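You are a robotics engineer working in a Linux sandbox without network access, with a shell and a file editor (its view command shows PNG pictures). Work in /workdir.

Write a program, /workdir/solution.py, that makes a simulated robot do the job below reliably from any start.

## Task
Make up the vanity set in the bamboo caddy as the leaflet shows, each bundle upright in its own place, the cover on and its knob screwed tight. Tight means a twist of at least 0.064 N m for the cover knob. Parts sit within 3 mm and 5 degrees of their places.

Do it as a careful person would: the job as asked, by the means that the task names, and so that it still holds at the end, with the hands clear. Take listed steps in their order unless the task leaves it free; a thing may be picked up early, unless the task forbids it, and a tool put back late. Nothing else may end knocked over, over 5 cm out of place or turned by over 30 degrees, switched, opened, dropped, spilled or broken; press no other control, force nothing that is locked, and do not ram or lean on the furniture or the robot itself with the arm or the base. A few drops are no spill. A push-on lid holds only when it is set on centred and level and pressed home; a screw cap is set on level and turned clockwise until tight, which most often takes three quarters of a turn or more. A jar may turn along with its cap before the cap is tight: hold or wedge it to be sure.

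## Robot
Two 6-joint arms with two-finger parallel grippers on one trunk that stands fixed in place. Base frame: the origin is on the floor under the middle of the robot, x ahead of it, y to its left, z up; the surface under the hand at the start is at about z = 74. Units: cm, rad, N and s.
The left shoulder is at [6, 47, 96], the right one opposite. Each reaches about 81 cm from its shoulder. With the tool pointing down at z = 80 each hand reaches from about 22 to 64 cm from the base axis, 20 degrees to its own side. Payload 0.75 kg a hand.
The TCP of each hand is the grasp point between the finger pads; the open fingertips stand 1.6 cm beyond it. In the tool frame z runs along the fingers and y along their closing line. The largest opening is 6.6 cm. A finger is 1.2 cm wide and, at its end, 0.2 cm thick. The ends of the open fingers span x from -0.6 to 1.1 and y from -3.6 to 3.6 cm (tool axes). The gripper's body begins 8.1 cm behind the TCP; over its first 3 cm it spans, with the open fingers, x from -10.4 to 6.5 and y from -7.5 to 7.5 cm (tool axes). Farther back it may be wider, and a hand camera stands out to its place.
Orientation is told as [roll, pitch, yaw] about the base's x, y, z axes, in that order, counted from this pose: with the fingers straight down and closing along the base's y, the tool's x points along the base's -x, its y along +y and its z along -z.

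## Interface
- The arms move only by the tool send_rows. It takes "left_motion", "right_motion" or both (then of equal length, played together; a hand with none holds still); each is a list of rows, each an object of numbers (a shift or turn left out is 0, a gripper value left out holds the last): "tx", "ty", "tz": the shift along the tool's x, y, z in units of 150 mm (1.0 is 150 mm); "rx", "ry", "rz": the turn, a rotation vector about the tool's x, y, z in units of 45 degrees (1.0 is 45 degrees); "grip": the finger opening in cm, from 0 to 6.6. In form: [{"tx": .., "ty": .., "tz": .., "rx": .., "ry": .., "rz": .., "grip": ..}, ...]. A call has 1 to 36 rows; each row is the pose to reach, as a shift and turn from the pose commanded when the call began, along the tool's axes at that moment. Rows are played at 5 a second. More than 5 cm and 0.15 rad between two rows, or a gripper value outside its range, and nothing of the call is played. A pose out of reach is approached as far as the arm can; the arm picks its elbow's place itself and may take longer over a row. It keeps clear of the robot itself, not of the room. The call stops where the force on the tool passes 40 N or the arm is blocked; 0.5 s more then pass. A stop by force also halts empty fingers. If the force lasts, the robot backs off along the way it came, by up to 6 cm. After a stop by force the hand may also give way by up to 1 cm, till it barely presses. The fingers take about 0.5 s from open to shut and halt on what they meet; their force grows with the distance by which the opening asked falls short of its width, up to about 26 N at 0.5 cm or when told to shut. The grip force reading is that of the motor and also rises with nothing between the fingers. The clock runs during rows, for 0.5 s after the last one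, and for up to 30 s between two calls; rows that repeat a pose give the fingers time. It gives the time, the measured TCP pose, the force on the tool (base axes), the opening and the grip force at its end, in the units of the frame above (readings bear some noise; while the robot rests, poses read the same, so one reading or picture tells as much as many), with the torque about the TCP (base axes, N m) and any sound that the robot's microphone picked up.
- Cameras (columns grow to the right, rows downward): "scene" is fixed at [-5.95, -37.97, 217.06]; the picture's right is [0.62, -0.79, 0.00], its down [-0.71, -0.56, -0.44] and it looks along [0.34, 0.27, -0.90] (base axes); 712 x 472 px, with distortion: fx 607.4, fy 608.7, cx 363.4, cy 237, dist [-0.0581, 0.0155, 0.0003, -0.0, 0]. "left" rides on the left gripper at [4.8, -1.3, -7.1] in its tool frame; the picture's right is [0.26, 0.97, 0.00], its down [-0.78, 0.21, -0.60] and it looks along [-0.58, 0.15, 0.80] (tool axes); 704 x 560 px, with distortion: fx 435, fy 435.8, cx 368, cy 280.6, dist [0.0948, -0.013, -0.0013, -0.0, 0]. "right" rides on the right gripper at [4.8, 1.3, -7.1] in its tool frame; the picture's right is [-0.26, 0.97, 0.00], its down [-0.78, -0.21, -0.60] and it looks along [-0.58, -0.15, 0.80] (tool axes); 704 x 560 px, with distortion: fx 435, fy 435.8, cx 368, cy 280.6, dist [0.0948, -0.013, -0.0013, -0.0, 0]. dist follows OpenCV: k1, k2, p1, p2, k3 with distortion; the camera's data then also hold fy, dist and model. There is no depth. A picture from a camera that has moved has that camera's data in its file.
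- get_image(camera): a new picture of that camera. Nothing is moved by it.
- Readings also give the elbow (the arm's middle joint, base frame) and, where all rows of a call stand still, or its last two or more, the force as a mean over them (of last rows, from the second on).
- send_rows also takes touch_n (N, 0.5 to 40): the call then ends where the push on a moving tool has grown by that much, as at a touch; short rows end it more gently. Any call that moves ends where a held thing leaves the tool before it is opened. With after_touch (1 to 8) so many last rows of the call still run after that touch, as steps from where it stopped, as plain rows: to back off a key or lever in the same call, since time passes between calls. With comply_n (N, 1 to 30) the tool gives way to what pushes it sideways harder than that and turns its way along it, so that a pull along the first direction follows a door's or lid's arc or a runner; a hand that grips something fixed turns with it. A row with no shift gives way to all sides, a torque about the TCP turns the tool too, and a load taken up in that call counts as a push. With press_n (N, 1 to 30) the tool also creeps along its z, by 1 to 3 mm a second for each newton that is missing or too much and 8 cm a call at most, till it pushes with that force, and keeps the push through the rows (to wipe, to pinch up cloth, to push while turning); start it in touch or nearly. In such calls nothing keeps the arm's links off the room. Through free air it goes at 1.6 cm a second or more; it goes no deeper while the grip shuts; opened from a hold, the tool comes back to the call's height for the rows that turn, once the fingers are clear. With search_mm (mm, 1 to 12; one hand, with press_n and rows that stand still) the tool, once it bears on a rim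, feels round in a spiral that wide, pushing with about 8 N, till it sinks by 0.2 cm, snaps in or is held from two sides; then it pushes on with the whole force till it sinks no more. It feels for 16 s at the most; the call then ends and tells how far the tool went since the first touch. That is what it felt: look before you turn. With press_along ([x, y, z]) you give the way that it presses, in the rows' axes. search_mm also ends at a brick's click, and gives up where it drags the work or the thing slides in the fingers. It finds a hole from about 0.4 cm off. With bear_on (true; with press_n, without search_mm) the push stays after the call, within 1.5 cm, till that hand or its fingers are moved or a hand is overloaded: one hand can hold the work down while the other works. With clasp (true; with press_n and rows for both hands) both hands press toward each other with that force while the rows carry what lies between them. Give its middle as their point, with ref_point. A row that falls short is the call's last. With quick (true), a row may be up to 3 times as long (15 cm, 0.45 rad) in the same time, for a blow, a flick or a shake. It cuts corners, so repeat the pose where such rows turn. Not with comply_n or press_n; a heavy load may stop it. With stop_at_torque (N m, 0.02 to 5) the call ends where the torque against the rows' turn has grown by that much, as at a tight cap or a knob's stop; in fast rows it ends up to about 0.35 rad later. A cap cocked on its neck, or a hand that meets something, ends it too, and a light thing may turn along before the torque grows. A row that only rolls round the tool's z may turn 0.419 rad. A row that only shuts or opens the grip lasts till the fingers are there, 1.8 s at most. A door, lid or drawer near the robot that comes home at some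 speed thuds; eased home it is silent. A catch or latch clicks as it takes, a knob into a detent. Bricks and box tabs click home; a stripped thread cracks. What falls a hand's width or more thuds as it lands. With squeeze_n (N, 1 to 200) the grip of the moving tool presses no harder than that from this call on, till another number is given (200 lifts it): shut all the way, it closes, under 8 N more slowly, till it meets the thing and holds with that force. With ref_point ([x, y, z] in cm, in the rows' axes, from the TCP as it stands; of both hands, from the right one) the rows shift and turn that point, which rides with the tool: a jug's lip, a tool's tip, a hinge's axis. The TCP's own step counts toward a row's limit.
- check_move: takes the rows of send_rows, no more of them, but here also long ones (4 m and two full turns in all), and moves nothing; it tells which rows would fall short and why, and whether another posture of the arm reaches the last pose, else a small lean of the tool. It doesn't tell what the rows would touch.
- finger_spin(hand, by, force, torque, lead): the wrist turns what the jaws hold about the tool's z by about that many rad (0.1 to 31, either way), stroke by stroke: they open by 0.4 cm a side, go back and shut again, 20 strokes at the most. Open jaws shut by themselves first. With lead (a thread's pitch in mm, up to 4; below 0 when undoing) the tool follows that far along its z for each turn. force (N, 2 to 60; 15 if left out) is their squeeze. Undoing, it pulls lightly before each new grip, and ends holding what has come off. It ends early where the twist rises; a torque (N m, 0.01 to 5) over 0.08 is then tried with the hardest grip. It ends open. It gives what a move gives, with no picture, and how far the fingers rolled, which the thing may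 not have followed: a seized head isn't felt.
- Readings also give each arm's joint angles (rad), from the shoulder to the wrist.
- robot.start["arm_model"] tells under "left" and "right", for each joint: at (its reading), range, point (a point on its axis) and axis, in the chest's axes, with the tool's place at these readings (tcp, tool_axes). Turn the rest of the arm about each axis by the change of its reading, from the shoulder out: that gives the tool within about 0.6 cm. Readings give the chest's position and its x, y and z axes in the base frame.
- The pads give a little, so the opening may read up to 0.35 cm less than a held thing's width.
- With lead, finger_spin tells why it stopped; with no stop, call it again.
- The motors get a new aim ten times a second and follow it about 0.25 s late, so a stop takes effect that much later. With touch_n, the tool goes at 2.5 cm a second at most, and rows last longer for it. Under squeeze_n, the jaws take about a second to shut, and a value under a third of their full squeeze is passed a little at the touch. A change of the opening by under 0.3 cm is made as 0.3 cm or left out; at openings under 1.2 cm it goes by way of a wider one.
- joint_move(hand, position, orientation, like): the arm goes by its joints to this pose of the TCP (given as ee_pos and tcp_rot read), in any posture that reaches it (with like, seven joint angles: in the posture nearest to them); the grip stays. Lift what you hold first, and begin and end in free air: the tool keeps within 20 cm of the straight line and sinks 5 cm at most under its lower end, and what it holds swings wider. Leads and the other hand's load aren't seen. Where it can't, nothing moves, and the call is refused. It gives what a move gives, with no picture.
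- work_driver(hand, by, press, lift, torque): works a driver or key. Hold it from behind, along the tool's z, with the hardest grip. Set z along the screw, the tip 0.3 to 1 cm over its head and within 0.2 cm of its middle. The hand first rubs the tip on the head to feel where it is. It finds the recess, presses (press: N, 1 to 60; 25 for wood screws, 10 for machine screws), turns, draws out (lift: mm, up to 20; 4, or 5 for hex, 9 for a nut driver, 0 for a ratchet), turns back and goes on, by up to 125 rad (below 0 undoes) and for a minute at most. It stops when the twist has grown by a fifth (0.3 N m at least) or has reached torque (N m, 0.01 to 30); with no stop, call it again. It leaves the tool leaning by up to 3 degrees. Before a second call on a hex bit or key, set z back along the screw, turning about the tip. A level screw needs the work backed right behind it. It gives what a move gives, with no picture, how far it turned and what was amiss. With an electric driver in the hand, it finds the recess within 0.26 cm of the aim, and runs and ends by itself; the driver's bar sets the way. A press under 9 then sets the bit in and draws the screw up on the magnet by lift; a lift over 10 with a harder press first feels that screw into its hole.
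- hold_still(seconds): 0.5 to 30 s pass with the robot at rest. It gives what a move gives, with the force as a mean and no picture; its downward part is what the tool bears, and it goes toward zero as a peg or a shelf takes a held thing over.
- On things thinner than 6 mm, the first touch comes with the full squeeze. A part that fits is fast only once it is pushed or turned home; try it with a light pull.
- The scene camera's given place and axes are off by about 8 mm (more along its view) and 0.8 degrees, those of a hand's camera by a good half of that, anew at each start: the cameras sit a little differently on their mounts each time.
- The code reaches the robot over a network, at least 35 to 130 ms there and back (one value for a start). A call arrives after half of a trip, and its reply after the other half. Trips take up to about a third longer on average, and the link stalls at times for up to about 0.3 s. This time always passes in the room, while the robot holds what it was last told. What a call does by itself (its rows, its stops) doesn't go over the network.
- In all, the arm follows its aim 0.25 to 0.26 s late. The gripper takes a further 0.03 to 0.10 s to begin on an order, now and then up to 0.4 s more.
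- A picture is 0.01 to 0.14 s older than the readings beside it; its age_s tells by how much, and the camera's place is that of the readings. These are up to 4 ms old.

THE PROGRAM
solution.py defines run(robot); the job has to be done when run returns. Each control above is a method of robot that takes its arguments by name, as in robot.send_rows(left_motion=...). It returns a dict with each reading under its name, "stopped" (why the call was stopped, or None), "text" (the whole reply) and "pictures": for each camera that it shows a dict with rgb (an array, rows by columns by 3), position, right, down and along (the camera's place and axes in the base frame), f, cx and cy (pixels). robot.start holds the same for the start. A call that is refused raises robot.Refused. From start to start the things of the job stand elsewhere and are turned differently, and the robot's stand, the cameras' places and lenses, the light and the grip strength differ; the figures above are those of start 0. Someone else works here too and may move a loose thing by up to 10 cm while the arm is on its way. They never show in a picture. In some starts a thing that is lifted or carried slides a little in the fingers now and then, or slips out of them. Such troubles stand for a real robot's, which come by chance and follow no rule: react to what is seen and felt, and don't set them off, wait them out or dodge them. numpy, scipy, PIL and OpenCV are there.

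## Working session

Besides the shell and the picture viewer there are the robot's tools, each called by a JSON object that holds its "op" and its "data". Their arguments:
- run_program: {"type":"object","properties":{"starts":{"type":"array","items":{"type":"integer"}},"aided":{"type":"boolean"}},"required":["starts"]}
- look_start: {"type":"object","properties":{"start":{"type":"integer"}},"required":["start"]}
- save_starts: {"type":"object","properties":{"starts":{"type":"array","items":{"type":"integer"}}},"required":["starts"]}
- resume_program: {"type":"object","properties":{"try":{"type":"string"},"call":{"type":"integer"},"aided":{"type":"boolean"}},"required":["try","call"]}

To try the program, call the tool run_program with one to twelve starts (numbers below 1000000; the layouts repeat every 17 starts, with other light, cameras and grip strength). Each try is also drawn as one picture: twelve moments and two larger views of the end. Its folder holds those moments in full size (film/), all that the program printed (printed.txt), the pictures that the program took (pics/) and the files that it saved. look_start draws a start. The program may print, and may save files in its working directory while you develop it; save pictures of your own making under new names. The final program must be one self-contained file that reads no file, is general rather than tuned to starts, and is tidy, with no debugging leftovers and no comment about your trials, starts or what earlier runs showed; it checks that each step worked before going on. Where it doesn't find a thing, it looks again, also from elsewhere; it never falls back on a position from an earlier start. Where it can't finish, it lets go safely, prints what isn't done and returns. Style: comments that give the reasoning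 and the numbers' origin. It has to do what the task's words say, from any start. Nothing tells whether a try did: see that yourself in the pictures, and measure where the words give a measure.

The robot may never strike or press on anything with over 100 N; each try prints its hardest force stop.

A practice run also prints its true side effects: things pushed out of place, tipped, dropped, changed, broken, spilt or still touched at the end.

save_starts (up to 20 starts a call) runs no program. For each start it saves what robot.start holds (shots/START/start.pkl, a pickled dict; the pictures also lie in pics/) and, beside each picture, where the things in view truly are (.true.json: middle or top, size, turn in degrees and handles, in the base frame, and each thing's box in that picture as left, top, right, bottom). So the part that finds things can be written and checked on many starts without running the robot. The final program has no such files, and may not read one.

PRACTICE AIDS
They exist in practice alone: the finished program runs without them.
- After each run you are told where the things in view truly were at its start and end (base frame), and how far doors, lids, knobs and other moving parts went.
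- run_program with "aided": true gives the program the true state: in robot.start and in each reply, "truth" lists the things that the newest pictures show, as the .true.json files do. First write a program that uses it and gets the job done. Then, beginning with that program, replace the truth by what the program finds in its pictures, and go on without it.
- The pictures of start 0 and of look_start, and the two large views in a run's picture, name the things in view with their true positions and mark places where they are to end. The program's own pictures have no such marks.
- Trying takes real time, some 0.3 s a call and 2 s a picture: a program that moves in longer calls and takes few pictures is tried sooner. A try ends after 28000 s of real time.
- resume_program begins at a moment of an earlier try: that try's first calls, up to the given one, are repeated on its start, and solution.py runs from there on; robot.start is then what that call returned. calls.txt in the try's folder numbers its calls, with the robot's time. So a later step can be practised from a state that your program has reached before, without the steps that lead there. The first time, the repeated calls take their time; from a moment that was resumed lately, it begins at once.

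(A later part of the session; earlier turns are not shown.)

```bash
cd /workdir && cat src/55_cell.py src/60_survey.py src/62_seek.py
```

```text
# ---------------------------------------------------------------------------
# What the robot knows of the table, and how it looks at it.
# ---------------------------------------------------------------------------

class Thing:
    """A loose part: its pose (None while it is not found) and how sure that is."""

    def __init__(self, name, kind, shape, half, x, foot):
        self.name, self.kind, self.shape = name, kind, shape
        self.half, self.is_round = np.array(half), kind in ("bundle", "knob")
        self.goal = pose((x, 0, foot + half[2]))
        self.place, self.last = None, None
        self.holder, self.held, self.grasp = None, None, None
        self.grasps = grasps_of(self)

    def now(self):
        return self.holder.tool @ self.held if self.holder else self.place

    def lose(self):
        if self.now() is not None:
            self.last = self.now()
        if self.holder:
            self.holder.load = None
        self.place = self.holder = None

    def block(self):
        return self.now(), self.half, self.is_round

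    def skin(self):
        """Points on the outline of its block, at most about a cm apart."""
        if self.is_round:
            ring = np.array([(np.cos(a), np.sin(a)) for a in np.arange(12) * np.pi / 6])
        else:
            xs, ys = (np.linspace(-1, 1, int(2 * h) + 2) for h in self.half[:2])
            ring = np.array([(x, y) for x in xs for y in ys if max(abs(x), abs(y)) == 1])
        return np.array([(x, y, z) for x, y in ring for z in np.linspace(-1, 1, 4)]) * self.half


class View:
    """A picture, the camera's pose, and the covariance of that pose's twist in the caddy's frame."""

    def __init__(self, picture, camera, spread, hands):
        self.picture, self.camera, self.spread, self.hands = picture, camera, spread, hands


class Sighting:
    """The twist by which a thing is off its expected place, from one view after the other.

    blurs holds for each view the covariance that its camera's own doubt adds to that twist.
    """

    def __init__(self, thing, place, prior, views, blurs, scenery, rng):
        self.twist, self.studs, spread = np.zeros(6), [], prior
        for view in views:
            others, here, blur = scenery + view.hands, nudge(place, self.twist), blurs[view]
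            information, pull, trust = np.zeros((6, 6)), np.zeros(6), 1.0
            if thing.kind == "cover":
                stud = StudFit(view.picture, view.camera, here, others, spread + blur)
                self.studs.append(stud.support)
                # Its edges lie in bands 3 mm wide, and it is chance which side of them shows.
                information, pull, trust = stud.information, stud.pull, 0.02
            doubt = np.linalg.inv(np.linalg.inv(spread + blur) + information)
            shift = doubt @ pull
            fit = Fit(view.picture, view.camera, thing.shape, nudge(here, shift), others, doubt, rng)
            if fit.count > 15 and fit.support > 0.3:
                information = information + trust * fit.information
                pull = pull + trust * (fit.pull + fit.information @ shift)
            blend = np.linalg.inv(np.eye(6) + information @ blur)
            spread = np.linalg.inv(np.linalg.inv(spread) + blend @ information)
            self.twist = self.twist + spread @ blend @ pull
        slop = spread_of([0.1 if thing.kind == "cover" else 0.02] * 3, [0.004] * 3)
        self.fits = [Fit(view.picture, view.camera, thing.shape, nudge(place, self.twist), scenery + view.hands,
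                         blurs[view] + slop, None) for view in views]
        count = sum(fit.count for fit in self.fits)
        support = sum(fit.support * fit.count for fit in self.fits) / max(count, 30)
        self.found = max(self.studs) > 0.3 or support > 0.6 if self.studs else support > 0.4
        self.merit = (sum(fit.merit for fit in self.fits) * (0.3 if self.studs else 1) + 30 * sum(self.studs)
                      - self.twist @ np.linalg.solve(prior, self.twist) / 2)


class Cell:
    """The two arms, the board and the parts."""

    def __init__(self, robot):
        self.robot, self.rng = robot, np.random.default_rng(0)
        self.arms = [Arm(robot, "left"), Arm(robot, "right")]
        divider = Shape([box((-0.17, 0.17), (-2.14, 2.14), (-3.3, 3.3), "walnut")], 0.15, creased=False)
        self.dividers = [Thing(name, "divider", divider, (0.2, 2.15, 3.3), x, CADDY_FLOOR)
                         for name, x in zip(("left divider", "right divider"), SLOTS)]
        # The leaflet shows the bundles in this order from the left, each in the middle of its third.
        self.bundles = [Thing(name, "bundle", shape, (1.85, 1.85, half), x, CADDY_FLOOR) for name, shape, half, x in (
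            ("pink swabs", swab_shape("pink", "pink sticks", "pink tips"), 3.75, -5),
            ("pad stack", pad_shape(), 3.45, 0),
            ("black swabs", swab_shape("black", "sticks", "black"), 3.75, 5))]
        self.cover = Thing("cover", "cover", cover_shape(), (8.1, 2.9, 2.9), 0, CADDY_SHOULDER)
        self.knob = Thing("knob", "knob", knob_shape(), (1.4, 1.4, 1.3), 0, CADDY_SHOULDER + 5.85)
        self.things = self.dividers + self.bundles + [self.cover, self.knob]
        self.base = self.scene_camera = self.leaflet = self.lookout = None
        self.turns, self.tight = 0.0, False

    def other(self, arm):
        return self.arms[arm is self.arms[0]]

    def scenery(self, but=None):
        """[(shape, pose)] of all that is known, but for the board or one thing."""
        return ([(shape, np.eye(4)) for shape in (TABLE, BOARD) if shape is not but]
                + [(LEAFLET, self.leaflet)] * (self.leaflet is not None)
                + [(t.shape, t.now()) for t in self.things if t is not but and t.now() is not None])

    def look(self, arm):
        """Take a picture with a hand camera; the board in it refines the arm's calibration."""
        picture = Picture(self.robot.get_image(camera=arm.side)["pictures"][arm.side])
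        camera, spread = arm.model.camera(arm.q)
        hands = [(hand_shape(a.gap), a.tool) for a in self.arms]
        fit = Fit(picture, camera, BOARD, np.eye(4), self.scenery(BOARD) + hands, spread, self.rng)
        if fit.count > 40 and fit.support > 0.45:
            arm.model.board_sights.append((arm.q, *fit.sight()))
            arm.model.solve()
            camera = inverse(nudge(fit.seen, fit.twist))
            spread = np.linalg.inv(fit.information + fit.stiffness)
            hands[self.arms.index(arm)] = hand_shape(arm.gap), camera @ inverse(arm.model.mount)
        view = View(picture, camera, spread, hands)
        view.board, view.arm, view.gap, view.q = fit, arm, arm.gap, arm.q
        return view

    def looks(self, arm):
        """The views of the lookout, if one is posted, and of an arm."""
        return [self.look(a) for a in (self.lookout, arm) if a]

    def fit(self, thing, views, spread):
        """Fit a thing in some views and, if it is there, move it to where it is. Tells whether it is."""
        own = [view for view in views if thing.holder and view.arm is thing.holder]
        place = own[0].camera @ inverse(thing.holder.model.mount) @ thing.held if own else thing.now()
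        back = adjoint(inverse(place))
        blurs = {view: back @ (view.spread + sum(v.spread for v in own)) @ back.T * (view not in own) for view in views}
        sightings = [Sighting(thing, place, spread, order, blurs, self.scenery(thing), rng)
                     for order, rng in [(views, None)] + [(order, self.rng) for order in permutations(views)]]
        # A search can be lured to a neighbour's stronger edges, so it has to explain more than staying does.
        sightings[0].merit += 2
        best = self.last_fit = max(sightings, key=lambda sighting: sighting.merit)
        self.all_fits = sightings
        if best.found and thing.holder:
            thing.held = nudge(thing.held, best.twist)
        elif best.found:
            thing.place = nudge(thing.place, best.twist)
        return best.found

    # -- keeping clear ------------------------------------------------------

    def blocks(self, *but, mat=True):
        blocks = FIXED_BLOCKS + [(self.base @ TRUNK_BLOCK[0], *TRUNK_BLOCK[1:])] + [MAT_BLOCK] * mat
        blocks += [t.block() for t in self.things if t not in but and t.place is not None and not t.holder]
        if any(t.now() is None for t in self.things):
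            blocks.append(ANYWHERE)
        if self.leaflet is not None:
            blocks.append((self.leaflet @ pose((0, 0, -3)), LEAFLET_HALF + (0.5, 1, 3.3), False))
        return Blocks(blocks)

    def room(self, arm, path, blocks, gap=None, alone=False):
        """For each posture, the least gap (cm) of the fingers, and that of the arm's bulk."""
        gap = arm.gap if gap is None else gap
        centres, radii = arm_balls(arm, path, gap)
        fingers = blocks.distance(carry(arm.model.tool(path), finger_points(round(gap, 1)))).min(-1)
        # The robot guards its trunk by its own readings, so it has to be clear by those as well.
        hand = np.vstack([hand_balls(gap, arm.sign), [(0, side * (gap / 2 + 0.5), 0, 1.3) for side in SIDES]])
        told = carry(arm.shoulder @ chain(path)[..., -1, :, :], hand[:, :3])
        bulk = np.minimum(blocks.distance(centres, radii).min(-1), Blocks([TRUNK_BLOCK]).distance(told, hand[:, 3]).min(-1))
        if alone:
            return fingers, bulk
        other = self.other(arm)
        others, other_radii = arm_balls(other, other.q, OPEN)
        apart = (length(centres[..., None, :] - others) - radii[:, None] - other_radii).min((-1, -2))
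        # The fingers stand 6 cm out from the balls, on either hand.
        return fingers, np.minimum(bulk, apart - 9)

    def route(self, arm, start, end, load=None, held=None):
        """A clear joint path between two postures: the lowest of a few arches."""
        blocks = self.blocks(load)
        for height in (0, 0.05, 0.1, 0.16, 0.24, 0.35, 0.5):
            for arch in ((0, -1, 0, 0, 0, 0), (0, -1.6, 1.1, 0, 0.5, 0))[:1 + (height > 0)]:
                corners = [start, start + height * np.array(arch), end + height * np.array(arch), end]
                path = np.vstack([np.linspace(a, b, int(np.abs(b - a) @ [40, 40, 30, 15, 15, 8]) + 2)
                                  for a, b in zip(corners, corners[1:])])
                fingers, bulk = self.room(arm, path, blocks)
                room = np.minimum(fingers, bulk)
                if load:
                    room = np.minimum(room, blocks.distance(carry(arm.model.tool(path) @ held, load.skin())).min(-1))
                # The arm trails and cuts corners by up to 2 cm; its ends are as clear as they are.
                places = arm.model.tool(path)[:, :3, 3]
                wanted = np.minimum(2.2, np.minimum(*[room[i] - 0.3 + 0.3 * length(places - places[i]) for i in (0, -1)]))
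                if (room > wanted).all():
                    return path
        return None

    def travel(self, arm, q, grip=None):
        if arm is self.lookout:
            self.lookout = None
        load = arm.load
        path = self.route(arm, arm.q, q, load, load and load.held)
        if path is None:
            raise Trouble(f"no clear way for the {arm.side} arm")
        arm.follow(path, 2.8 if load else 3.6, grip)

    def park(self, arm):
        if length(arm.q - arm.park) > 0.2:
            self.travel(arm, arm.park)
        if arm.adrift:
            arm.anchor()


# ---------------------------------------------------------------------------
# Looking around.
# ---------------------------------------------------------------------------

def overview(cell):
    """A view of the scene camera, with both arms out of its way; the board tells where that camera is."""
    for arm in cell.arms:
        cell.park(arm)
    picture = Picture(cell.robot.get_image(camera="scene")["pictures"]["scene"])
    fit = Fit(picture, cell.scene_camera, BOARD, np.eye(4), cell.scenery(BOARD), spread_of([0.5, 0.5, 1], [0.012] * 3), cell.rng)
    view = View(picture, inverse(nudge(fit.seen, fit.twist)), np.linalg.inv(fit.information + fit.stiffness), [])
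    view.board, view.arm = fit, None
    return view


def viewpoints(cell, arm, target, distance):
    """Random postures from which an arm's camera sees a point from at least a distance, and their merits."""
    count, mount = 1500, arm.model.mount
    leans = turn(np.c_[cell.rng.uniform(-1.1, 1.1, (count, 2)), np.zeros(count)])
    axes = leans @ hinge(Z, cell.rng.uniform(-np.pi, np.pi, count))[:, :3, :3] @ FINGERS_DOWN
    # The fingers hide the picture's lower third, so the target is put above its middle.
    sight = axes @ mount[:3, :3] @ unit((0, -0.25, 1))
    far = distance * cell.rng.uniform(1, 1.4, (count, 1))
    q = arm.model.angles(pose(target - far * sight - axes @ mount[:3, 3], axes))
    good = within_range(q) & (np.abs(q[:, 3]) < 1.6) & (np.abs(q[:, 5]) < 2.4) & (q[:, 2] > 0.75) & (sight[:, 2] < -0.55)
    return q[good], -0.15 * length(q[good] - arm.q) - far[good, 0] / distance


def go_to_best(cell, arm, q, merit, grip=None):
    """Travel to the best of some postures that is well clear of everything. Tells whether there is one."""
    roomy = np.minimum(*cell.room(arm, q, cell.blocks())) > 3.5
    for choice in q[roomy][np.argsort(-merit[roomy])[:40]]:
        if cell.route(arm, arm.q, choice) is not None:
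            cell.travel(arm, choice, grip)
            return True
    return False


def look_at(cell, arm, target, distance, earlier, grip=None):
    """Look at a point from about a distance, in a posture unlike those of earlier views. Gives one view or none."""
    q, merit = viewpoints(cell, arm, target, distance)
    merit += np.min([length((q - view.q) * (1, 1, 1, 0.7, 1, 0.4)) for view in earlier if view.arm is arm]
                    + [np.ones(len(q))], 0)
    return [cell.look(arm)] if go_to_best(cell, arm, q, merit, grip) else []


def post_lookout(cell, thing, end):
    """Bring the free hand's camera to where it sees a held part from the side, all the way down to its end.

    The holding hand's own camera cannot tell a part that has slid from one that has swung.
    """
    holder, arm = thing.holder, cell.other(thing.holder)
    target = (thing.now()[:3, 3] + end[:3, 3]) / 2
    q, merit = viewpoints(cell, arm, target, 26)
    eyes = (arm.model.tool(q) @ arm.model.mount)[:, :3, 3]
    sights = unit(target - eyes)
    merit += 1.5 * length(np.cross(sights, unit(target - (holder.tool @ holder.model.mount)[:3, 3]))) + sights[:, 2]
    merit += np.minimum(np.abs(sights @ holder.tool[:3, 1]), 0.5)  # a swing in the grip shows along its axis
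    points = thing.skin()[::5]
    for i in np.argsort(-merit)[:80]:
        for place in (thing.now(), end):
            rays = carry(place, points) - eyes[i]
            screens = cell.scenery(thing)[2:] + [(hand_shape(holder.gap), place @ inverse(thing.held))]
            merit[i] += np.mean(trace(screens, eyes[i], unit(rays))[0] > length(rays))
    cell.lookout = arm if go_to_best(cell, arm, q, merit, OPEN) else None


def seat_camera(cell, views):
    """Find the fingers' outlines, which tell where the camera sits on the hand.

    One view can take a finger's ridge for its outline, so each view's answer is tried in all.
    """
    model = views[0].arm.model

    def fits(mount, spread):
        return [Fit(view.picture, view.camera, finger_shape(view.gap), view.camera @ inverse(mount),
                    cell.scenery(), spread, cell.rng) for view in views]

    wide = 2 * adjoint(model.mount) @ model.PRIOR[18:, 18:] @ adjoint(model.mount).T
    guesses = [inverse(fit.sight()[0]) for fit in fits(model.mount, wide)]
    best = max((fits(guess, wide / 400) for guess in guesses), key=lambda tried: sum(fit.support for fit in tried))
    model.finger_sights = [fit.sight() for fit in best if fit.count > 40 and fit.support > 0.5]
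    model.solve()
    return best


def sweep(cell, arm):
    """Views of an arm's half of the table, from unlike postures and with several finger gaps."""
    views = []
    for x, y, distance, gap in ((0, 2, 36, OPEN), (14, 4, 34, OPEN), (24, -8, 30, 4.0), (4, -10, 28, OPEN),
                                (22, 14, 30, 3.0), (2, 12, 28, OPEN), (0, 0, 24, OPEN)):
        views += look_at(cell, arm, np.array([arm.sign * x, y, 2]), distance, views, gap)
    cell.park(arm)
    return views


def rests_of(thing):
    """The ways in which a part rests on level ground, as poses over the point under its middle."""
    upright, lying = pose((0, 0, thing.half[2])), hinge(Y, np.pi / 2, (0, 0, thing.half[0] - 0.03))
    return {"divider": [lying], "bundle": [upright, lying], "cover": [upright],
            "knob": [upright, lying, hinge(Y, np.pi, (0, 0, thing.half[2]))]}[thing.kind]


def match(cell, thing, views, reach, grain):
    """Move a thing to where its edges fit best in several views at once, and tell how well (0 to 1).

    reach limits the shift and turn along the caddy's axes; grain is the pictures' blur in cm.
    """
    start, sights = thing.place, []
    for view in sorted(views, key=lambda view: length(view.camera[:3, 3] - start[:3, 3])):
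        pixels = grain * view.picture.focal[0] / length(view.camera[:3, 3] - start[:3, 3])
        blur = 2 ** int(np.clip(round(np.log2(pixels)), 0, 3))
        edges = Edges(view.picture, view.camera, thing.shape, start, cell.scenery(thing) + view.hands, min(blur, 3), 90)
        if len(edges) >= 10 and len(sights) < 6:
            sights.append((view, edges, blur))

    def places(rows):
        turns = rows[..., 3:] - thing.is_round * (rows[..., 3:] @ start[:3, 2:3]) * start[:3, 2]
        return pose(start[:3, 3] + rows[..., :3], turn(turns) @ start[:3, :3])

    def score(rows):
        tried = places(rows)
        return sum(len(edges) * edges.scores(view.picture, inverse(view.camera) @ tried, blur)
                   for view, edges, blur in sights) / (sum(len(edges) for _, edges, _ in sights) + 20)

    if not sights:
        return 0.0
    row, merit = climb(score, -np.array(reach), reach, 600, cell.rng, 120)
    thing.place = places(row)
    return merit


def levelled(thing, homes):
    """The resting pose that is nearest to a thing's pose: in one of its homes, or else on level ground."""
    place, options = thing.place, []
    for home in homes:
        if length(place[:3, 3] - home[:3, 3]) < 1:
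            return pose((*place[:2, 3], home[2, 3]), home[:3, :3])
    for rest in rests_of(thing):
        # The part's own direction that points up; a round part may have rolled.
        up = unit(place[2, :3] * (1, 1, 0)) if thing.is_round and abs(rest[2, 2]) < 0.5 else rest[2, :3]
        for sign in SIDES if thing.kind in ("bundle", "divider") else (1,):
            axes = swing(sign * place[:3, :3] @ up, UP) @ place[:3, :3]
            options.append((sign * place[2, :3] @ up, pose((*place[:2, 3], level_at(place[:3, 3]) + rest[2, 3]), axes)))
    return max(options, key=lambda option: option[0])[1]


def locate(cell, thing, views, middle=(0, 1), reach=(42, 27)):
    """Search views for a thing, first by its colours and then by its edges. Tells whether it is found."""
    low, high = np.subtract(middle, reach), np.add(middle, reach)
    scenery = cell.scenery(thing)
    hull = Hull(thing, [Cues(view, scenery, thing.shape) for view in views], (*low, TABLE_TOP + 0.2), (*high, 8.5))
    guesses = []
    for rest in rests_of(thing):
        spots = [np.full(2, np.inf)]

        def score(rows):
            fresh = (length(rows[:, None, :2] - spots) > 3.5).all(1) & ((level_at(rows) > 0) == inside)
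            return hull.score(level_poses(rows, level_at(rows)) @ rest) * fresh

        # The shade in the caddy passes for dark parts, so it gets one guess only.
        for inside in (False, False, False, True):
            row, merit = climb(score, (*low, 0), (*high, 2 * np.pi), 12000, cell.rng)
            spots.append(row[:2])
            guesses += [level_poses(row, level_at(row)) @ rest] * bool(merit > 0.1)
    homes = HOLDER_PLACES + [divider.goal for divider in cell.dividers] if thing.kind == "divider" else [thing.goal]
    taken = [t.place[:3, 3] for t in cell.things if t.place is not None and t is not thing and t.kind == thing.kind]
    # A part's edges score 0.3 to 0.6 where it is, and under 0.25 on other things.
    best, found = 0.27, None
    for number, thing.place in enumerate(guesses + homes):
        if number < len(guesses):
            match(cell, thing, views, (2, 2, 0, 0, 0, 0.4), 0.3)
        match(cell, thing, views, (0.4, 0.4, 0.4, 0.12, 0.12, 0.1), 0.15)
        merit = match(cell, thing, views, (0.15, 0.15, 0.15, 0.04, 0.04, 0.04), 0.05)
        if merit > best and hull.score(thing.place) > 0.1 and all(length(thing.place[:3, 3] - t) > 1 for t in taken):
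            best, found = merit, thing.place
    thing.place, thing.merit = found, best
    if found is not None:
        # It rests level, unless it fits clearly better leaning on something.
        thing.place = levelled(thing, homes)
        match(cell, thing, views, (0.5, 0.5, 0, 0, 0, 0.1), 0.15)
        if match(cell, thing, views, (0.15, 0.15, 0, 0, 0, 0.04), 0.05) < best * (0.8 if thing is cell.cover else 0.9):
            thing.place = found
    return found is not None


def survey(cell):
    """Find the board and the leaflet, calibrate the arms while they look over the table, and find the parts."""
    for arm in cell.arms:
        arm.follow(np.linspace(arm.q, arm.park, 40))
    picture = Picture(cell.robot.get_image(camera="scene")["pictures"]["scene"])
    base = inverse(find_board(picture, cell.rng))
    cell.scene_camera, cell.base = base @ picture.told_pose, base
    for arm in cell.arms:
        arm.model = Calibration(base @ arm.shoulder, arm.mount())
    views = [overview(cell)]
    cell.leaflet = find_leaflet(views[0].picture, views[0].camera, cell.rng)
    for arm in cell.arms:
        views += sweep(cell, arm)
        seat_camera(cell, [view for view in views if view.arm is arm])
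    for thing in cell.dividers + cell.bundles + [cell.knob, cell.cover]:
        locate(cell, thing, views)
    return views


def seek(cell, thing):
    """Find a part again: first around where it last was, then all over the table."""
    if thing.last is not None:
        spot = np.array([*thing.last[:2, 3], 2])
        arm = min(cell.arms, key=lambda arm: length(arm.model.shoulder[:3, 3] - spot))
        views = [overview(cell)]
        for distance in (34, 30, 28, 26):
            views += look_at(cell, arm, spot, distance, views, OPEN)
        if locate(cell, thing, views, spot[:2], (16, 16)):
            return
    if not locate(cell, thing, [overview(cell)] + [view for arm in cell.arms for view in sweep(cell, arm)]):
        raise Trouble(f"the {thing.name} is not found")
```

```bash
cd /workdir && cat src/70_plan.py src/90_job.py
```

```text
# ---------------------------------------------------------------------------
# Choosing an arm and a grasp that serve both where a part is and where it goes.
# ---------------------------------------------------------------------------

# tool is its pose in the part's frame, and pad the point of the tool that bears on the part.
Grasp = namedtuple("Grasp", "tool pad width opening cost")
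Move = namedtuple("Move", "arm grasp start end final cost")
STOP_COST = 2.0  # of setting a part down on the way: as much as two grasps that lean by 45 degrees
HOVER = 7.5      # cm before a grasp, from where the camera sees the whole part


def grasps_of(thing):
    """Grasps by the part's upper end, its +z. The fingers close along its y; the hand may lean about that line."""
    top, leans = thing.half[2], [0, 10, 20, 30, 38, 45, 52, 60]
    # Each hold: the height on the part, the point of the tool, leans, width, opening, cost.
    holds = {
        "divider": [(top - 1.8, PAD, leans, 4.3, 5.8, 0), (top - 1.2, PAD, leans, 4.3, 5.8, 0.4),
                    (top - 1.8, CORNER, [38, 45, 52, 60, 75, 90], 4.3, 5.6, 1.5)],
        "bundle": [(top - 2.0, PAD, leans, 3.7, 5.6, 0), (top - 1.2, PAD, leans, 3.7, 5.6, 0.5),
                   (0, PAD, [75, 90], 3.7, 5.6, 0.3), (0, TIP, [60, 75, 90], 3.7, 5.2, 1.0)],
        "cover": [(top - 2.0, PAD, leans, 5.8, OPEN, 0), (top - 1.2, PAD, leans, 5.8, OPEN, 0.5)],
        "knob": [(0.4, PAD, leans, 2.75, 4.6, 0), (0.4, TIP, range(0, 181, 15), 2.75, 4.6, 0.6)],
    }[thing.kind]
    spins = [0] * len(holds)
    if thing.kind == "cover":
        # Its walls fix the hand's heading. Its stud does not, so by that it is reached farther out.
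        spins += list(np.arange(12) * np.pi / 12)
        holds += [(top + 0.68, TIP, [20, 35, 50], STUD_WIDTH, 3.0, 1.0)] * 12
    grasps = [Grasp(hinge(Z, spin) @ hinge(Y, np.radians(lean), (0, 0, height)) @ pose(axes=FINGERS_DOWN)
                    @ hinge(Z, roll) @ pose(-pad), pad, *rest)
              for spin, (height, pad, leans, *rest) in zip(spins, holds) for lean in leans for roll in (0, np.pi)]
    itself, balls = Blocks([(pose((0, 0, 50)), thing.half, thing.is_round)]), hand_balls(3, 0)
    return [g for g in grasps if itself.distance(carry(raised(g.tool, 50), balls[:, :3]), balls[:, 3]).min() > 0.3]


def spins_of(thing):
    """The turns about its own axis that leave a part as it is."""
    return hinge(Z, np.arange(0, 2 * np.pi, np.pi / 12 if thing.is_round else np.pi))


def relabels_of(thing):
    """All turns that leave a part as it is; bundles and dividers are alike at both ends."""
    spins = spins_of(thing)
    return np.vstack([spins, hinge(Y, np.pi) @ spins]) if thing.kind in ("bundle", "divider") else spins


def ramp(value, free, costly):
    """0 up to free, 1 at costly, and growing by the square."""
    return np.maximum((value - free) / (costly - free), 0) ** 2


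def cramp(q):
    """What speaks against postures: near its ends and its singular poses the arm aims badly."""
    return np.where(within_range(q), 0, np.inf) + (
        ramp(q[..., 2], 1.1, 0.72) + ramp(q[..., 4], 0.6, 0.33)
        + ramp(np.abs(q[..., 3]), 1.2, 2.0) + ramp(np.abs(q[..., 5]), 2.2, 2.9))


def strain(arm, tools, rise):
    """What speaks against tool poses and those rise cm above them; infinite out of reach."""
    lean, slant = np.arccos(np.clip(-tools[..., 2, 2], -1, 1)), np.abs(tools[..., 2, 1])
    cost, fair = np.full(lean.shape, np.inf), (lean < 1.15) & (slant < 0.55)
    tools = tools[fair]
    cost[fair] = (ramp(lean[fair], 0, 0.8) + ramp(slant[fair], 0, 0.3)
                  + ramp((tools @ arm.model.mount)[..., 2, 2], -0.5, 0.1)  # the camera should see the board
                  + sum(cramp(arm.model.angles(raised(tools, height))) for height in (0, rise)) / 2)
    return cost


def crowding(cell, arm, tool, grasp, blocks, rise):
    """What speaks against the hand's way in and out; infinite where it would touch."""
    ways = ((grasp.opening, [tool @ pose((0, 0, -back)) for back in (0, 1.5, 3, 5, HOVER)]),
            (grasp.width, [raised(tool, height) for height in (0, rise / 2, rise)]))
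    fingers = bulk = np.inf
    for gap, tools in ways:
        path = arm.model.angles(np.array(tools))
        if not within_range(path).all():
            return np.inf
        fingers, bulk = np.minimum((fingers, bulk), np.min(cell.room(arm, path, blocks, gap, alone=True), 1))
    return np.inf if fingers < 0.15 or bulk < 0.7 else ramp(fingers, 0.9, 0.3) + ramp(bulk, 2.5, 1.0)


def rise_at(thing, place):
    """How far a part goes straight up or down there: in the caddy it must clear what stands in it."""
    if not in_caddy(place):
        return 3.0
    return {"divider": 4.8, "bundle": 8.5, "cover": 6.3, "knob": 2.5}[thing.kind]


def in_caddy(place):
    return abs(place[0, 3]) < 8 and abs(place[1, 3]) < 3


class Site:
    """A place of a part under its labels, with what each arm and grasp cost there.

    Crowding is slow to work out, so it is added only where a plan relies on it.
    """

    def __init__(self, cell, thing, places, grasps, blocks):
        self.cell, self.places, self.grasps, self.blocks = cell, places, grasps, blocks
        self.rise = rise_at(thing, places[0])
        tools = places[:, None] @ np.array([grasp.tool for grasp in grasps])
        self.costs = np.stack([strain(arm, tools, self.rise) for arm in cell.arms], 1)
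        self.exact = np.isinf(self.costs)

    def firm(self, arm, grasp):
        """Make the least cost of an arm and a grasp exact; gives the part's pose for it."""
        costs, exact = self.costs[:, arm, grasp], self.exact[:, arm, grasp]
        while not exact[label := costs.argmin()]:
            tool = self.places[label] @ self.grasps[grasp].tool
            costs[label] += crowding(self.cell, self.cell.arms[arm], tool, self.grasps[grasp], self.blocks, self.rise)
            exact[label] = True
        return self.places[label]


def free_spots(cell, thing):
    """Poses in which a part can be set down on the way: on the mat, or a divider in a holder."""
    others = [t.place[:3, 3] for t in cell.things if t is not thing and t.place is not None]
    if thing.kind == "divider":
        return [home for home in HOLDER_PLACES if all(length(home[:3, 3] - other) > 2 for other in others)]
    blocks, spots = cell.blocks(thing, mat=False), []
    for rest in rests_of(thing)[:2]:
        yaws = [0] if thing.is_round and rest[2, 2] > 0.5 else np.arange(0, 2 * np.pi, np.pi / 6)
        for row in product(range(-24, 25, 6), (-10, -7.5, -3, 2, 7.5, 11), yaws[:12 if thing.kind == "knob" else 6]):
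            place = level_poses(np.array(row), 0) @ rest
            rim = carry(place, thing.skin()) * (1, 1, 0) + (0, 0, 0.8)
            if (np.abs(rim[:, :2] - BOARD_MIDDLE) < BOARD_HALF - 1).all() and blocks.distance(rim).min() > 1.6:
                spots.append(place)
    return spots


def cheapest(first, stops, tolls, goal, grasp_costs, count):
    """The cheapest chain of so many stops: its cost, and [(arm, grasp, where to)] with -1 for the goal."""
    carrying, trail = first + grasp_costs, []
    for _ in range(count):
        arriving = (carrying + stops).reshape(len(stops), -1)
        leaving = (arriving.min(1) + tolls)[:, None, None] + stops
        trail.append((arriving.argmin(1), leaving.argmin(0).ravel()))
        carrying = leaving.min(0) + grasp_costs
    total = carrying + goal
    legs = [(total.argmin(), -1)]
    for arrivals, origins in reversed(trail):
        stop = origins[legs[0][0]]
        legs.insert(0, (arrivals[stop], stop))
    return total.min(), [(*divmod(choice, len(grasp_costs)), stop) for choice, stop in legs]


def plan(cell, thing, without=None, away=None, clearance=18):
    """The first move of the cheapest way to a part's goal, from where it lies or as it is held; or None.

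    without is another part to leave out of account. With away, the way leads
    over a spot that is clearance cm from that point.
    """
    grasps, blocks, labels = thing.grasps, cell.blocks(thing, without), relabels_of(thing)
    if thing.holder:
        grasps = [thing.grasp._replace(tool=inverse(thing.held))] + grasps
    grasp_costs = np.array([grasp.cost for grasp in grasps])
    goal = Site(cell, thing, thing.goal @ spins_of(thing), grasps, blocks)
    goal.costs[..., [grasp.width == STUD_WIDTH for grasp in grasps]] = np.inf  # too loose a hold to press with
    start = Site(cell, thing, thing.now() @ labels, grasps, blocks)
    if thing.holder:
        start.costs[:], start.exact[:] = np.inf, True
        start.costs[0, cell.arms.index(thing.holder), 0] = 0
    best, stops, least, tolls = None, [], None, None
    for count in range(away is not None, 3):
        if best and best.cost < count * STOP_COST + 0.5:
            break
        if count and not stops:
            stops = [Site(cell, thing, spot @ labels, grasps, blocks) for spot in free_spots(cell, thing)
                     if away is None or length(spot[:3, 3] - away) >= clearance]
            if not stops:
                break
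            least = np.array([stop.costs.min(0) for stop in stops])
            # Short ways are better, and a lying part may roll.
            tolls = np.array([STOP_COST + 0.01 * length(stop.places[0, :3, 3] - thing.now()[:3, 3])
                              + 0.5 * (stop.places[0, 2, 2] < 0.5) for stop in stops])
        while True:
            cost, legs = cheapest(start.costs.min(0), least, tolls, goal.costs.min(0), grasp_costs, count)
            if cost >= (best.cost if best else np.inf):
                break
            sites = [start] + [stops[stop] for *_, stop in legs[:-1]] + [goal]
            before = sum(site.exact.sum() for site in sites)
            ends = [[site.firm(arm, grasp) for site in sites[i:i + 2]] for i, (arm, grasp, _) in enumerate(legs)]
            for *_, stop in legs[:-1]:
                least[stop] = stops[stop].costs.min(0)
            if sum(site.exact.sum() for site in sites) == before:
                best = Move(cell.arms[legs[0][0]], grasps[legs[0][1]], *ends[0], count == 0, cost)
                break
    return best


# ---------------------------------------------------------------------------
# The job.
# ---------------------------------------------------------------------------

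def in_place(cell, thing):
    """Whether a part is done. The limits keep the measuring error within the 3 mm and 5 degrees allowed."""
    if thing.place is None or thing.holder:
        return False
    if thing is cell.knob:
        return cell.tight
    off = length(thing.place[:3, 3] - thing.goal[:3, 3])
    return off < (0.2 if thing.kind == "bundle" else 0.3) and abs(thing.place[2, 2]) > np.cos(0.06)


def next_move(cell, thing):
    """The part to move next, and how: the one that is due, or one that lies in its way."""
    move = plan(cell, thing)
    if move is None or move.cost > 5 * STOP_COST:
        for other in cell.things:
            near = other.place is not None and length(other.place[:3, 3] - thing.place[:3, 3]) < 20
            if other is thing or not near or in_place(cell, other):
                continue
            freed = plan(cell, thing, without=other)
            if freed and (move is None or freed.cost + 2 * STOP_COST < move.cost):
                aside = plan(cell, other, away=thing.place[:3, 3])
                if aside:
                    return other, aside, thing.place[:3, 3]
    if move is None:
        thing.lose()
        raise Trouble(f"no arm can bring the {thing.name} to its place")
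    return thing, move, None


def advance(cell, thing):
    """Do the next step for a part."""
    if thing.place is None:
        seek(cell, thing)
    elif thing is cell.knob and on_stud(thing, thing.place):
        screw_knob(cell)
    else:
        thing, move, away = next_move(cell, thing)
        take(cell, thing, move)
        # It may sit in the hand otherwise than planned, so where it goes is chosen anew.
        move = plan(cell, thing, away=away)
        if move is None:
            raise Trouble(f"the {thing.name} cannot be set down as it is held")
        put(cell, thing, move)


def recover(cell):
    """After trouble, set down what is still held and draw the hands back."""
    for arm in cell.arms:
        thing = arm.load
        try:
            if thing and holds(arm, thing.grasp):
                move = plan(cell, thing, away=np.zeros(3), clearance=0)
                if move:
                    put(cell, thing, move)
        except Trouble as trouble:
            print(trouble)
        thing = arm.load
        try:
            if thing and holds(arm, thing.grasp):
                arm.line(raised(arm.tool, TABLE_TOP - carry(thing.now(), thing.skin())[:, 2].min()), 0.5,
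                         free=False, touch_n=6)
        except Trouble:
            pass  # it has touched down
        if thing:
            thing.lose()
        if arm.tool[2, 3] < 14:
            try:
                arm.grip(min(arm.gap + 1.5, OPEN))
                arm.line(arm.tool @ pose((0, 0, -HOVER)), 1.0)
            except Trouble as trouble:
                print(trouble)


def run(robot):
    cell = Cell(robot)
    survey(cell)
    for _ in range(40):
        due = [thing for thing in cell.things if not in_place(cell, thing)]
        if not due:
            break
        try:
            advance(cell, due[0])
        except Trouble as trouble:
            print(trouble)
            recover(cell)
    for arm in cell.arms:
        cell.park(arm)
    left = [thing.name for thing in cell.things if not in_place(cell, thing)]
    print("Not done: " + ", ".join(left) if left else "The vanity set is made up.")
```

```bash
cd /workdir && cat src/80_skills.py
```

```text
# ---------------------------------------------------------------------------
# Taking a part, carrying it and setting it down.
# ---------------------------------------------------------------------------

SQUEEZE = {"divider": 14, "bundle": 10, "cover": 16, "knob": 10}  # N


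class Jam(Trouble):
    """A held part did not go in; it is lifted and tried again."""


def held_spread(thing, slack):
    """The doubt about a held part: it can slide over the pads and swing about the line between them."""
    axes = adjoint(inverse(thing.held) @ pose(thing.grasp.pad))
    return axes @ spread_of(0.2 * slack, 0.06, 0.2 * slack, 0.03, 0.08 * slack, 0.03) @ axes.T


def holds(arm, grasp):
    """Whether the fingers stand as far apart as the part is wide; their pads give by up to 0.35 cm."""
    return max(grasp.width - 0.5, 0.15) < arm.gap < grasp.width + 0.4


def feel(thing):
    if not holds(thing.holder, thing.grasp):
        raise Trouble(f"the {thing.name} has slipped out")


def watch(cell, thing, slack=0.4):
    """See how the held part sits in the hand, searching wider if it has slid."""
    feel(thing)
    views = cell.looks(thing.holder)
    for scale in (1, 4):
        if cell.fit(thing, views, held_spread(thing, scale * slack)):
            return
    raise Trouble(f"the {thing.name} is not seen in the hand")


def reach_for(cell, thing, arm, grasp):
    """Bring the open fingers around a part, making sure twice on the way that it is still there."""
    def hand(back):
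        return thing.place @ grasp.tool @ pose((0, 0, -back))

    cell.park(cell.other(arm))
    cell.travel(arm, arm.model.angles(hand(HOVER)), grasp.opening)
    slotted = thing.kind == "divider" and thing.place[2, 2] > 0.99
    for back, slide in ((4.5, 0.25), (3.3, 0.12)):
        if not cell.fit(thing, [cell.look(arm)], resting_spread(thing.place, 0.02 if slotted else slide)):
            thing.lose()
            raise Trouble(f"the {thing.name} is not where it was")
        arm.line(hand(back), 1.2)
    arm.aim(hand(3.3), grasp.pad, (grasp.opening - grasp.width) / 5)
    arm.line(hand(0), 0.9)
    if not arm.aim(hand(0), grasp.pad, 0.15) and length(carry(arm.tool, grasp.pad) - carry(hand(0), grasp.pad)) > 0.6:
        thing.lose()
        raise Trouble(f"the fingers do not get around the {thing.name}")


def take(cell, thing, move):
    arm, grasp = move.arm, move.grasp
    thing.place = move.start
    reach_for(cell, thing, arm, grasp)
    if grasp.pad is CORNER:
        # A divider that lies flat is so low that the fingertips have to slide on the ground.
        arm.line(raised(arm.tool, -0.3), 0.2, free=False)
        arm.press(2)
    # The fingers centre the part between them.
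    held = inverse(arm.tool) @ thing.place
    held[1, 3] -= carry(held @ grasp.tool, grasp.pad)[1]
    arm.grip(0, SQUEEZE[thing.kind])
    if not holds(arm, grasp):
        thing.lose()
        raise Trouble(f"the fingers missed the {thing.name}")
    thing.held, thing.grasp, thing.holder, arm.load = held, grasp, arm, thing
    arm.line(raised(arm.tool, rise_at(thing, thing.place)), 1.0)
    feel(thing)


def bring(cell, thing, end, height):
    """Carry the held part to a height over its end, and see there how it sits in the hand."""
    cell.travel(thing.holder, thing.holder.model.angles(raised(end, height) @ inverse(thing.held)))
    feel(thing)
    if not cell.lookout:
        post_lookout(cell, thing, end)
    watch(cell, thing, 1)


def line_up(thing, place, within):
    """Bring the held part's foot over its place."""
    thing.holder.aim(place @ inverse(thing.held), carry(thing.held, (0, 0, -thing.half[2])), within)


def steer(thing, place, step):
    thing.holder.line(place @ inverse(thing.held), step, free=False)


def lower(cell, thing, place, step, slack=0.35):
    """Lower the held part to a pose, and see that it got there."""
    steer(thing, place, step)
    watch(cell, thing)
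    if thing.now()[2, 3] > place[2, 3] + slack:
        raise Jam(f"the {thing.name} does not go down")


def set_down(cell, thing, end):
    bring(cell, thing, end, 2.5)
    if thing.kind == "divider":
        line_up(thing, raised(end, 1.6), 0.08)
        lower(cell, thing, raised(end, 0.6), 0.4)
    else:
        line_up(thing, raised(end, 0.7), 0.5)
    lower(cell, thing, raised(end, -0.1), 0.4, 0.7)


def feed(thing, place, slack=0.2, force=3, sways=((0, 0), (0.2, 0.2), (0.35, 0.35))):
    """Lower the held part a little into a close fit. Where it catches, press and sway it in figures of eight.

    A leaning hand that is only told to go deeper pushes along its own axis, which wedges the part.
    """
    steer(thing, place, 0.4)
    for sway in (*sways, None):
        x, y, z = place[:3, 3] - thing.now()[:3, 3]
        if -z < slack:
            return
        if sway is None:
            raise Jam(f"the {thing.name} catches")
        angles = np.linspace(0, 2 * np.pi, 13 if any(sway) else 2)
        thing.holder.press(force, [(x + sway[0] * np.sin(a), y + sway[1] * np.sin(2 * a), 0) for a in angles])


def insert_divider(cell, thing, goal):
    """The slots leave 0.5 mm a side, so one corner goes into its slot first and guides the other."""
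    over = CADDY_RIM - CADDY_FLOOR
    bring(cell, thing, goal, over + 1.5)
    corner = np.array([goal[0, 3], -2.15, CADDY_RIM])

    def leaning(angle, y, z):
        return hinge(X, angle, corner + (0, y, z)) @ pose(-corner) @ raised(goal, over)

    line_up(thing, leaning(0.2, 0.15, 0.6), 0.15)
    watch(cell, thing)
    line_up(thing, leaning(0.2, 0.15, 0.3), 0.08)
    feed(thing, leaning(0.2, 0.05, -0.3))
    # At this lean the high corner meets the rim when the low one is 0.85 cm deep.
    feed(thing, leaning(0.2, -0.1, -0.8))
    # It passes the far wall only while the divider bears on the near one.
    steer(thing, leaning(0.12, -0.3, -0.6), 0.8)
    feed(thing, leaning(0.08, -0.25, -0.95), 0.3)
    feed(thing, leaning(0.02, -0.1, -1.5), 0.4)
    watch(cell, thing)
    feed(thing, raised(goal, 0.9), 0.4)
    feed(thing, raised(goal, -0.15), 0.25)
    watch(cell, thing)
    thing.holder.relax()
    if thing.now()[2, 3] > goal[2, 3] + 0.3:
        raise Jam(f"the {thing.name} sticks in its slots")


def insert_bundle(cell, thing, goal):
    """Its third of the caddy leaves 4 mm a side: it is lined up over the dividers, the rim and the floor."""
    bring(cell, thing, goal, 8.0)
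    line_up(thing, raised(goal, 7.2), 0.15)
    lower(cell, thing, raised(goal, 4.2), 1.0, 0.7)
    line_up(thing, raised(goal, 4.0), 0.12)
    lower(cell, thing, raised(goal, 0.5), 0.8, 0.7)
    line_up(thing, raised(goal, 0.35), 0.07)
    lower(cell, thing, raised(goal, -0.1), 0.5)


def seat_cover(cell, thing, goal):
    """The cover fits the caddy's lip closely. Pressed lightly and swayed, it finds its way down the lip's bevel."""
    arm = thing.holder
    bring(cell, thing, goal, 6.3)
    line_up(thing, raised(goal, 5.6), 0.15)
    lower(cell, thing, raised(goal, 1.7), 0.8, 0.7)
    line_up(thing, raised(goal, 1.4), 0.1)
    # The caddy tips easily across its length, so the cover sways less that way.
    for height in (0.3, -0.1):
        feed(thing, raised(goal, height), 0.3, 5, ((0, 0), (0.4, 0.15), (0.7, 0.3), (1.0, 0.4)))
    watch(cell, thing)
    arm.relax()
    if thing.now()[2, 3] > goal[2, 3] + 0.3:
        raise Jam("the cover stays on the caddy's lip")


def start_knob(cell, thing, goal):
    """Set the knob on the stud, where its thread begins."""
    bring(cell, thing, goal, THREAD + 1.6)
    line_up(thing, raised(goal, THREAD + 0.8), 0.07)
    watch(cell, thing)
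    line_up(thing, raised(goal, THREAD + 0.7), 0.07)
    steer(thing, raised(goal, THREAD - 0.3), 0.3)
    thing.holder.press((0, 0, -3))
    watch(cell, thing)
    thing.holder.relax()
    if not on_stud(thing, thing.now()):
        raise Jam("the knob does not go on the stud")


def on_stud(knob, place):
    off = place[:3, 3] - knob.goal[:3, 3]
    return length(off[:2]) < 0.4 and abs(off[2] - THREAD / 2) < THREAD / 2 + 0.22 and place[2, 2] > 0.98


def let_go(cell, thing, end):
    """Open the hand, draw it back and see where the part has come to rest."""
    arm = thing.holder
    place = pose((*thing.now()[:2, 3], end[2, 3]), end[:3, :3])
    thing.place, thing.holder, arm.load = place, None, None
    arm.grip(thing.grasp.opening)
    arm.line(arm.tool @ pose((0, 0, -HOVER)), 1.0)
    if not cell.fit(thing, cell.looks(arm), resting_spread(place, 0.2, rise=0.08, tilt=0.02)):
        thing.lose()


def put(cell, thing, move):
    """Set the held part down at the move's end, with up to three tries."""
    skills = {"divider": insert_divider, "bundle": insert_bundle, "cover": seat_cover, "knob": start_knob}
    for attempt in range(3):
        try:
            (skills[thing.kind] if move.final else set_down)(cell, thing, move.end)
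            break
        except Jam as jam:
            print(jam)
            lift = move.end[2, 3] + rise_at(thing, move.end) - thing.now()[2, 3]
            thing.holder.line(raised(thing.holder.tool, max(lift, 1)), 0.8)
            if attempt == 2:
                raise
    let_go(cell, thing, raised(move.end, THREAD * (move.final and thing.kind == "knob")))


# ---------------------------------------------------------------------------
# Screwing the knob on. It lies too far out for the hand to stand upright over
# it, so the leaning hand swings around it, lets go and swings back.
# ---------------------------------------------------------------------------

def best_stroke(cell):
    """The arm, the grasp and the two headings between which the hand swings best around the knob."""
    knob, options = cell.knob, []
    headings, blocks = np.radians(np.arange(-180, 360, 10)), cell.blocks(knob)
    for arm, grasp in product(cell.arms, [g for g in knob.grasps if not g.cost and g.tool[2, 2] < -0.7]):
        path = arm.model.angles(hinge(Z, headings, knob.goal[:3, 3]) @ grasp.tool)
        good = (cramp(path) < 0.8) & (cell.room(arm, path, blocks, grasp.opening, alone=True)[1] > 1.5)
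        first = 0
        for i in range(1, len(path)):
            if not (good[i - 1] and good[i]) or np.abs(path[i] - path[i - 1]).max() > 0.5:
                first = i
            elif i - first <= 15:
                merit = headings[i] - headings[first] - 2 * np.arccos(-grasp.tool[2, 2]) - cramp(path[first:i + 1]).mean()
                options.append((merit, arm, grasp, headings[first], headings[i]))
    if not options:
        raise Trouble("no arm can turn the knob")
    return max(options, key=lambda option: option[0])[1:]


def screw_knob(cell):
    """Turn the knob clockwise until it stops, and once more with a firmer grip."""
    knob = cell.knob
    arm, grasp, low, high = best_stroke(cell)
    middle = (low + high) / 2

    def hand(heading):
        return hinge(Z, heading, knob.place[:3, 3]) @ grasp.tool

    def heading():
        return middle + turn_of(arm.tool[:3, :3] @ hand(middle)[:3, :3].T)[2]

    def swing_to(end, step, **options):
        arm.follow(arm.model.angles(hand(np.linspace(heading(), end, 30))), step, **options)

    def stroke(start, end, step, squeeze, torque):
        """Grip at one heading, turn to another and let go. Tells whether the torque stopped it."""
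        swing_to(start, 4.4)
        arm.aim(hand(start), within=0.15)
        arm.grip(0, squeeze)
        if not holds(arm, grasp):
            knob.lose()
            raise Trouble("the fingers missed the knob")
        try:
            swing_to(end, step, free=False, stop_at_torque=torque)
            stopped = False
        except Trouble:
            stopped = True
        turns = (start - heading()) / (2 * np.pi)
        cell.turns += turns
        knob.place[2, 3] = max(knob.goal[2, 3], knob.place[2, 3] - PITCH * turns)
        arm.relax()
        arm.grip(grasp.width + 0.85)
        return stopped

    knob.place = hinge(Z, high, knob.place[:3, 3])
    reach_for(cell, knob, arm, grasp)
    knob.place[:2, 3] = (knob.place[:2, 3] + knob.goal[:2, 3]) / 2
    # Both stops lie above the 0.064 N m asked for, and the pads carry 0.009 N m for each N of squeeze.
    firm = False
    while not firm and cell.turns < THREAD / PITCH + 2:
        firm = stroke(high, low, 4.0, 12, 0.08) and stroke(middle + 0.3, middle - 0.3, 2.0, 18, 0.12)
    arm.line(arm.tool @ pose((0, 0, -HOVER)), 1.0)
    seen = cell.fit(knob, cell.looks(arm), resting_spread(knob.place, 0.08, rise=0.3))
    cell.tight = firm and seen and knob.place[2, 3] < knob.goal[2, 3] + 0.2
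    if not cell.tight:
        cell.turns = 0
        knob.lose()
        raise Trouble("the knob has not come tight")
```

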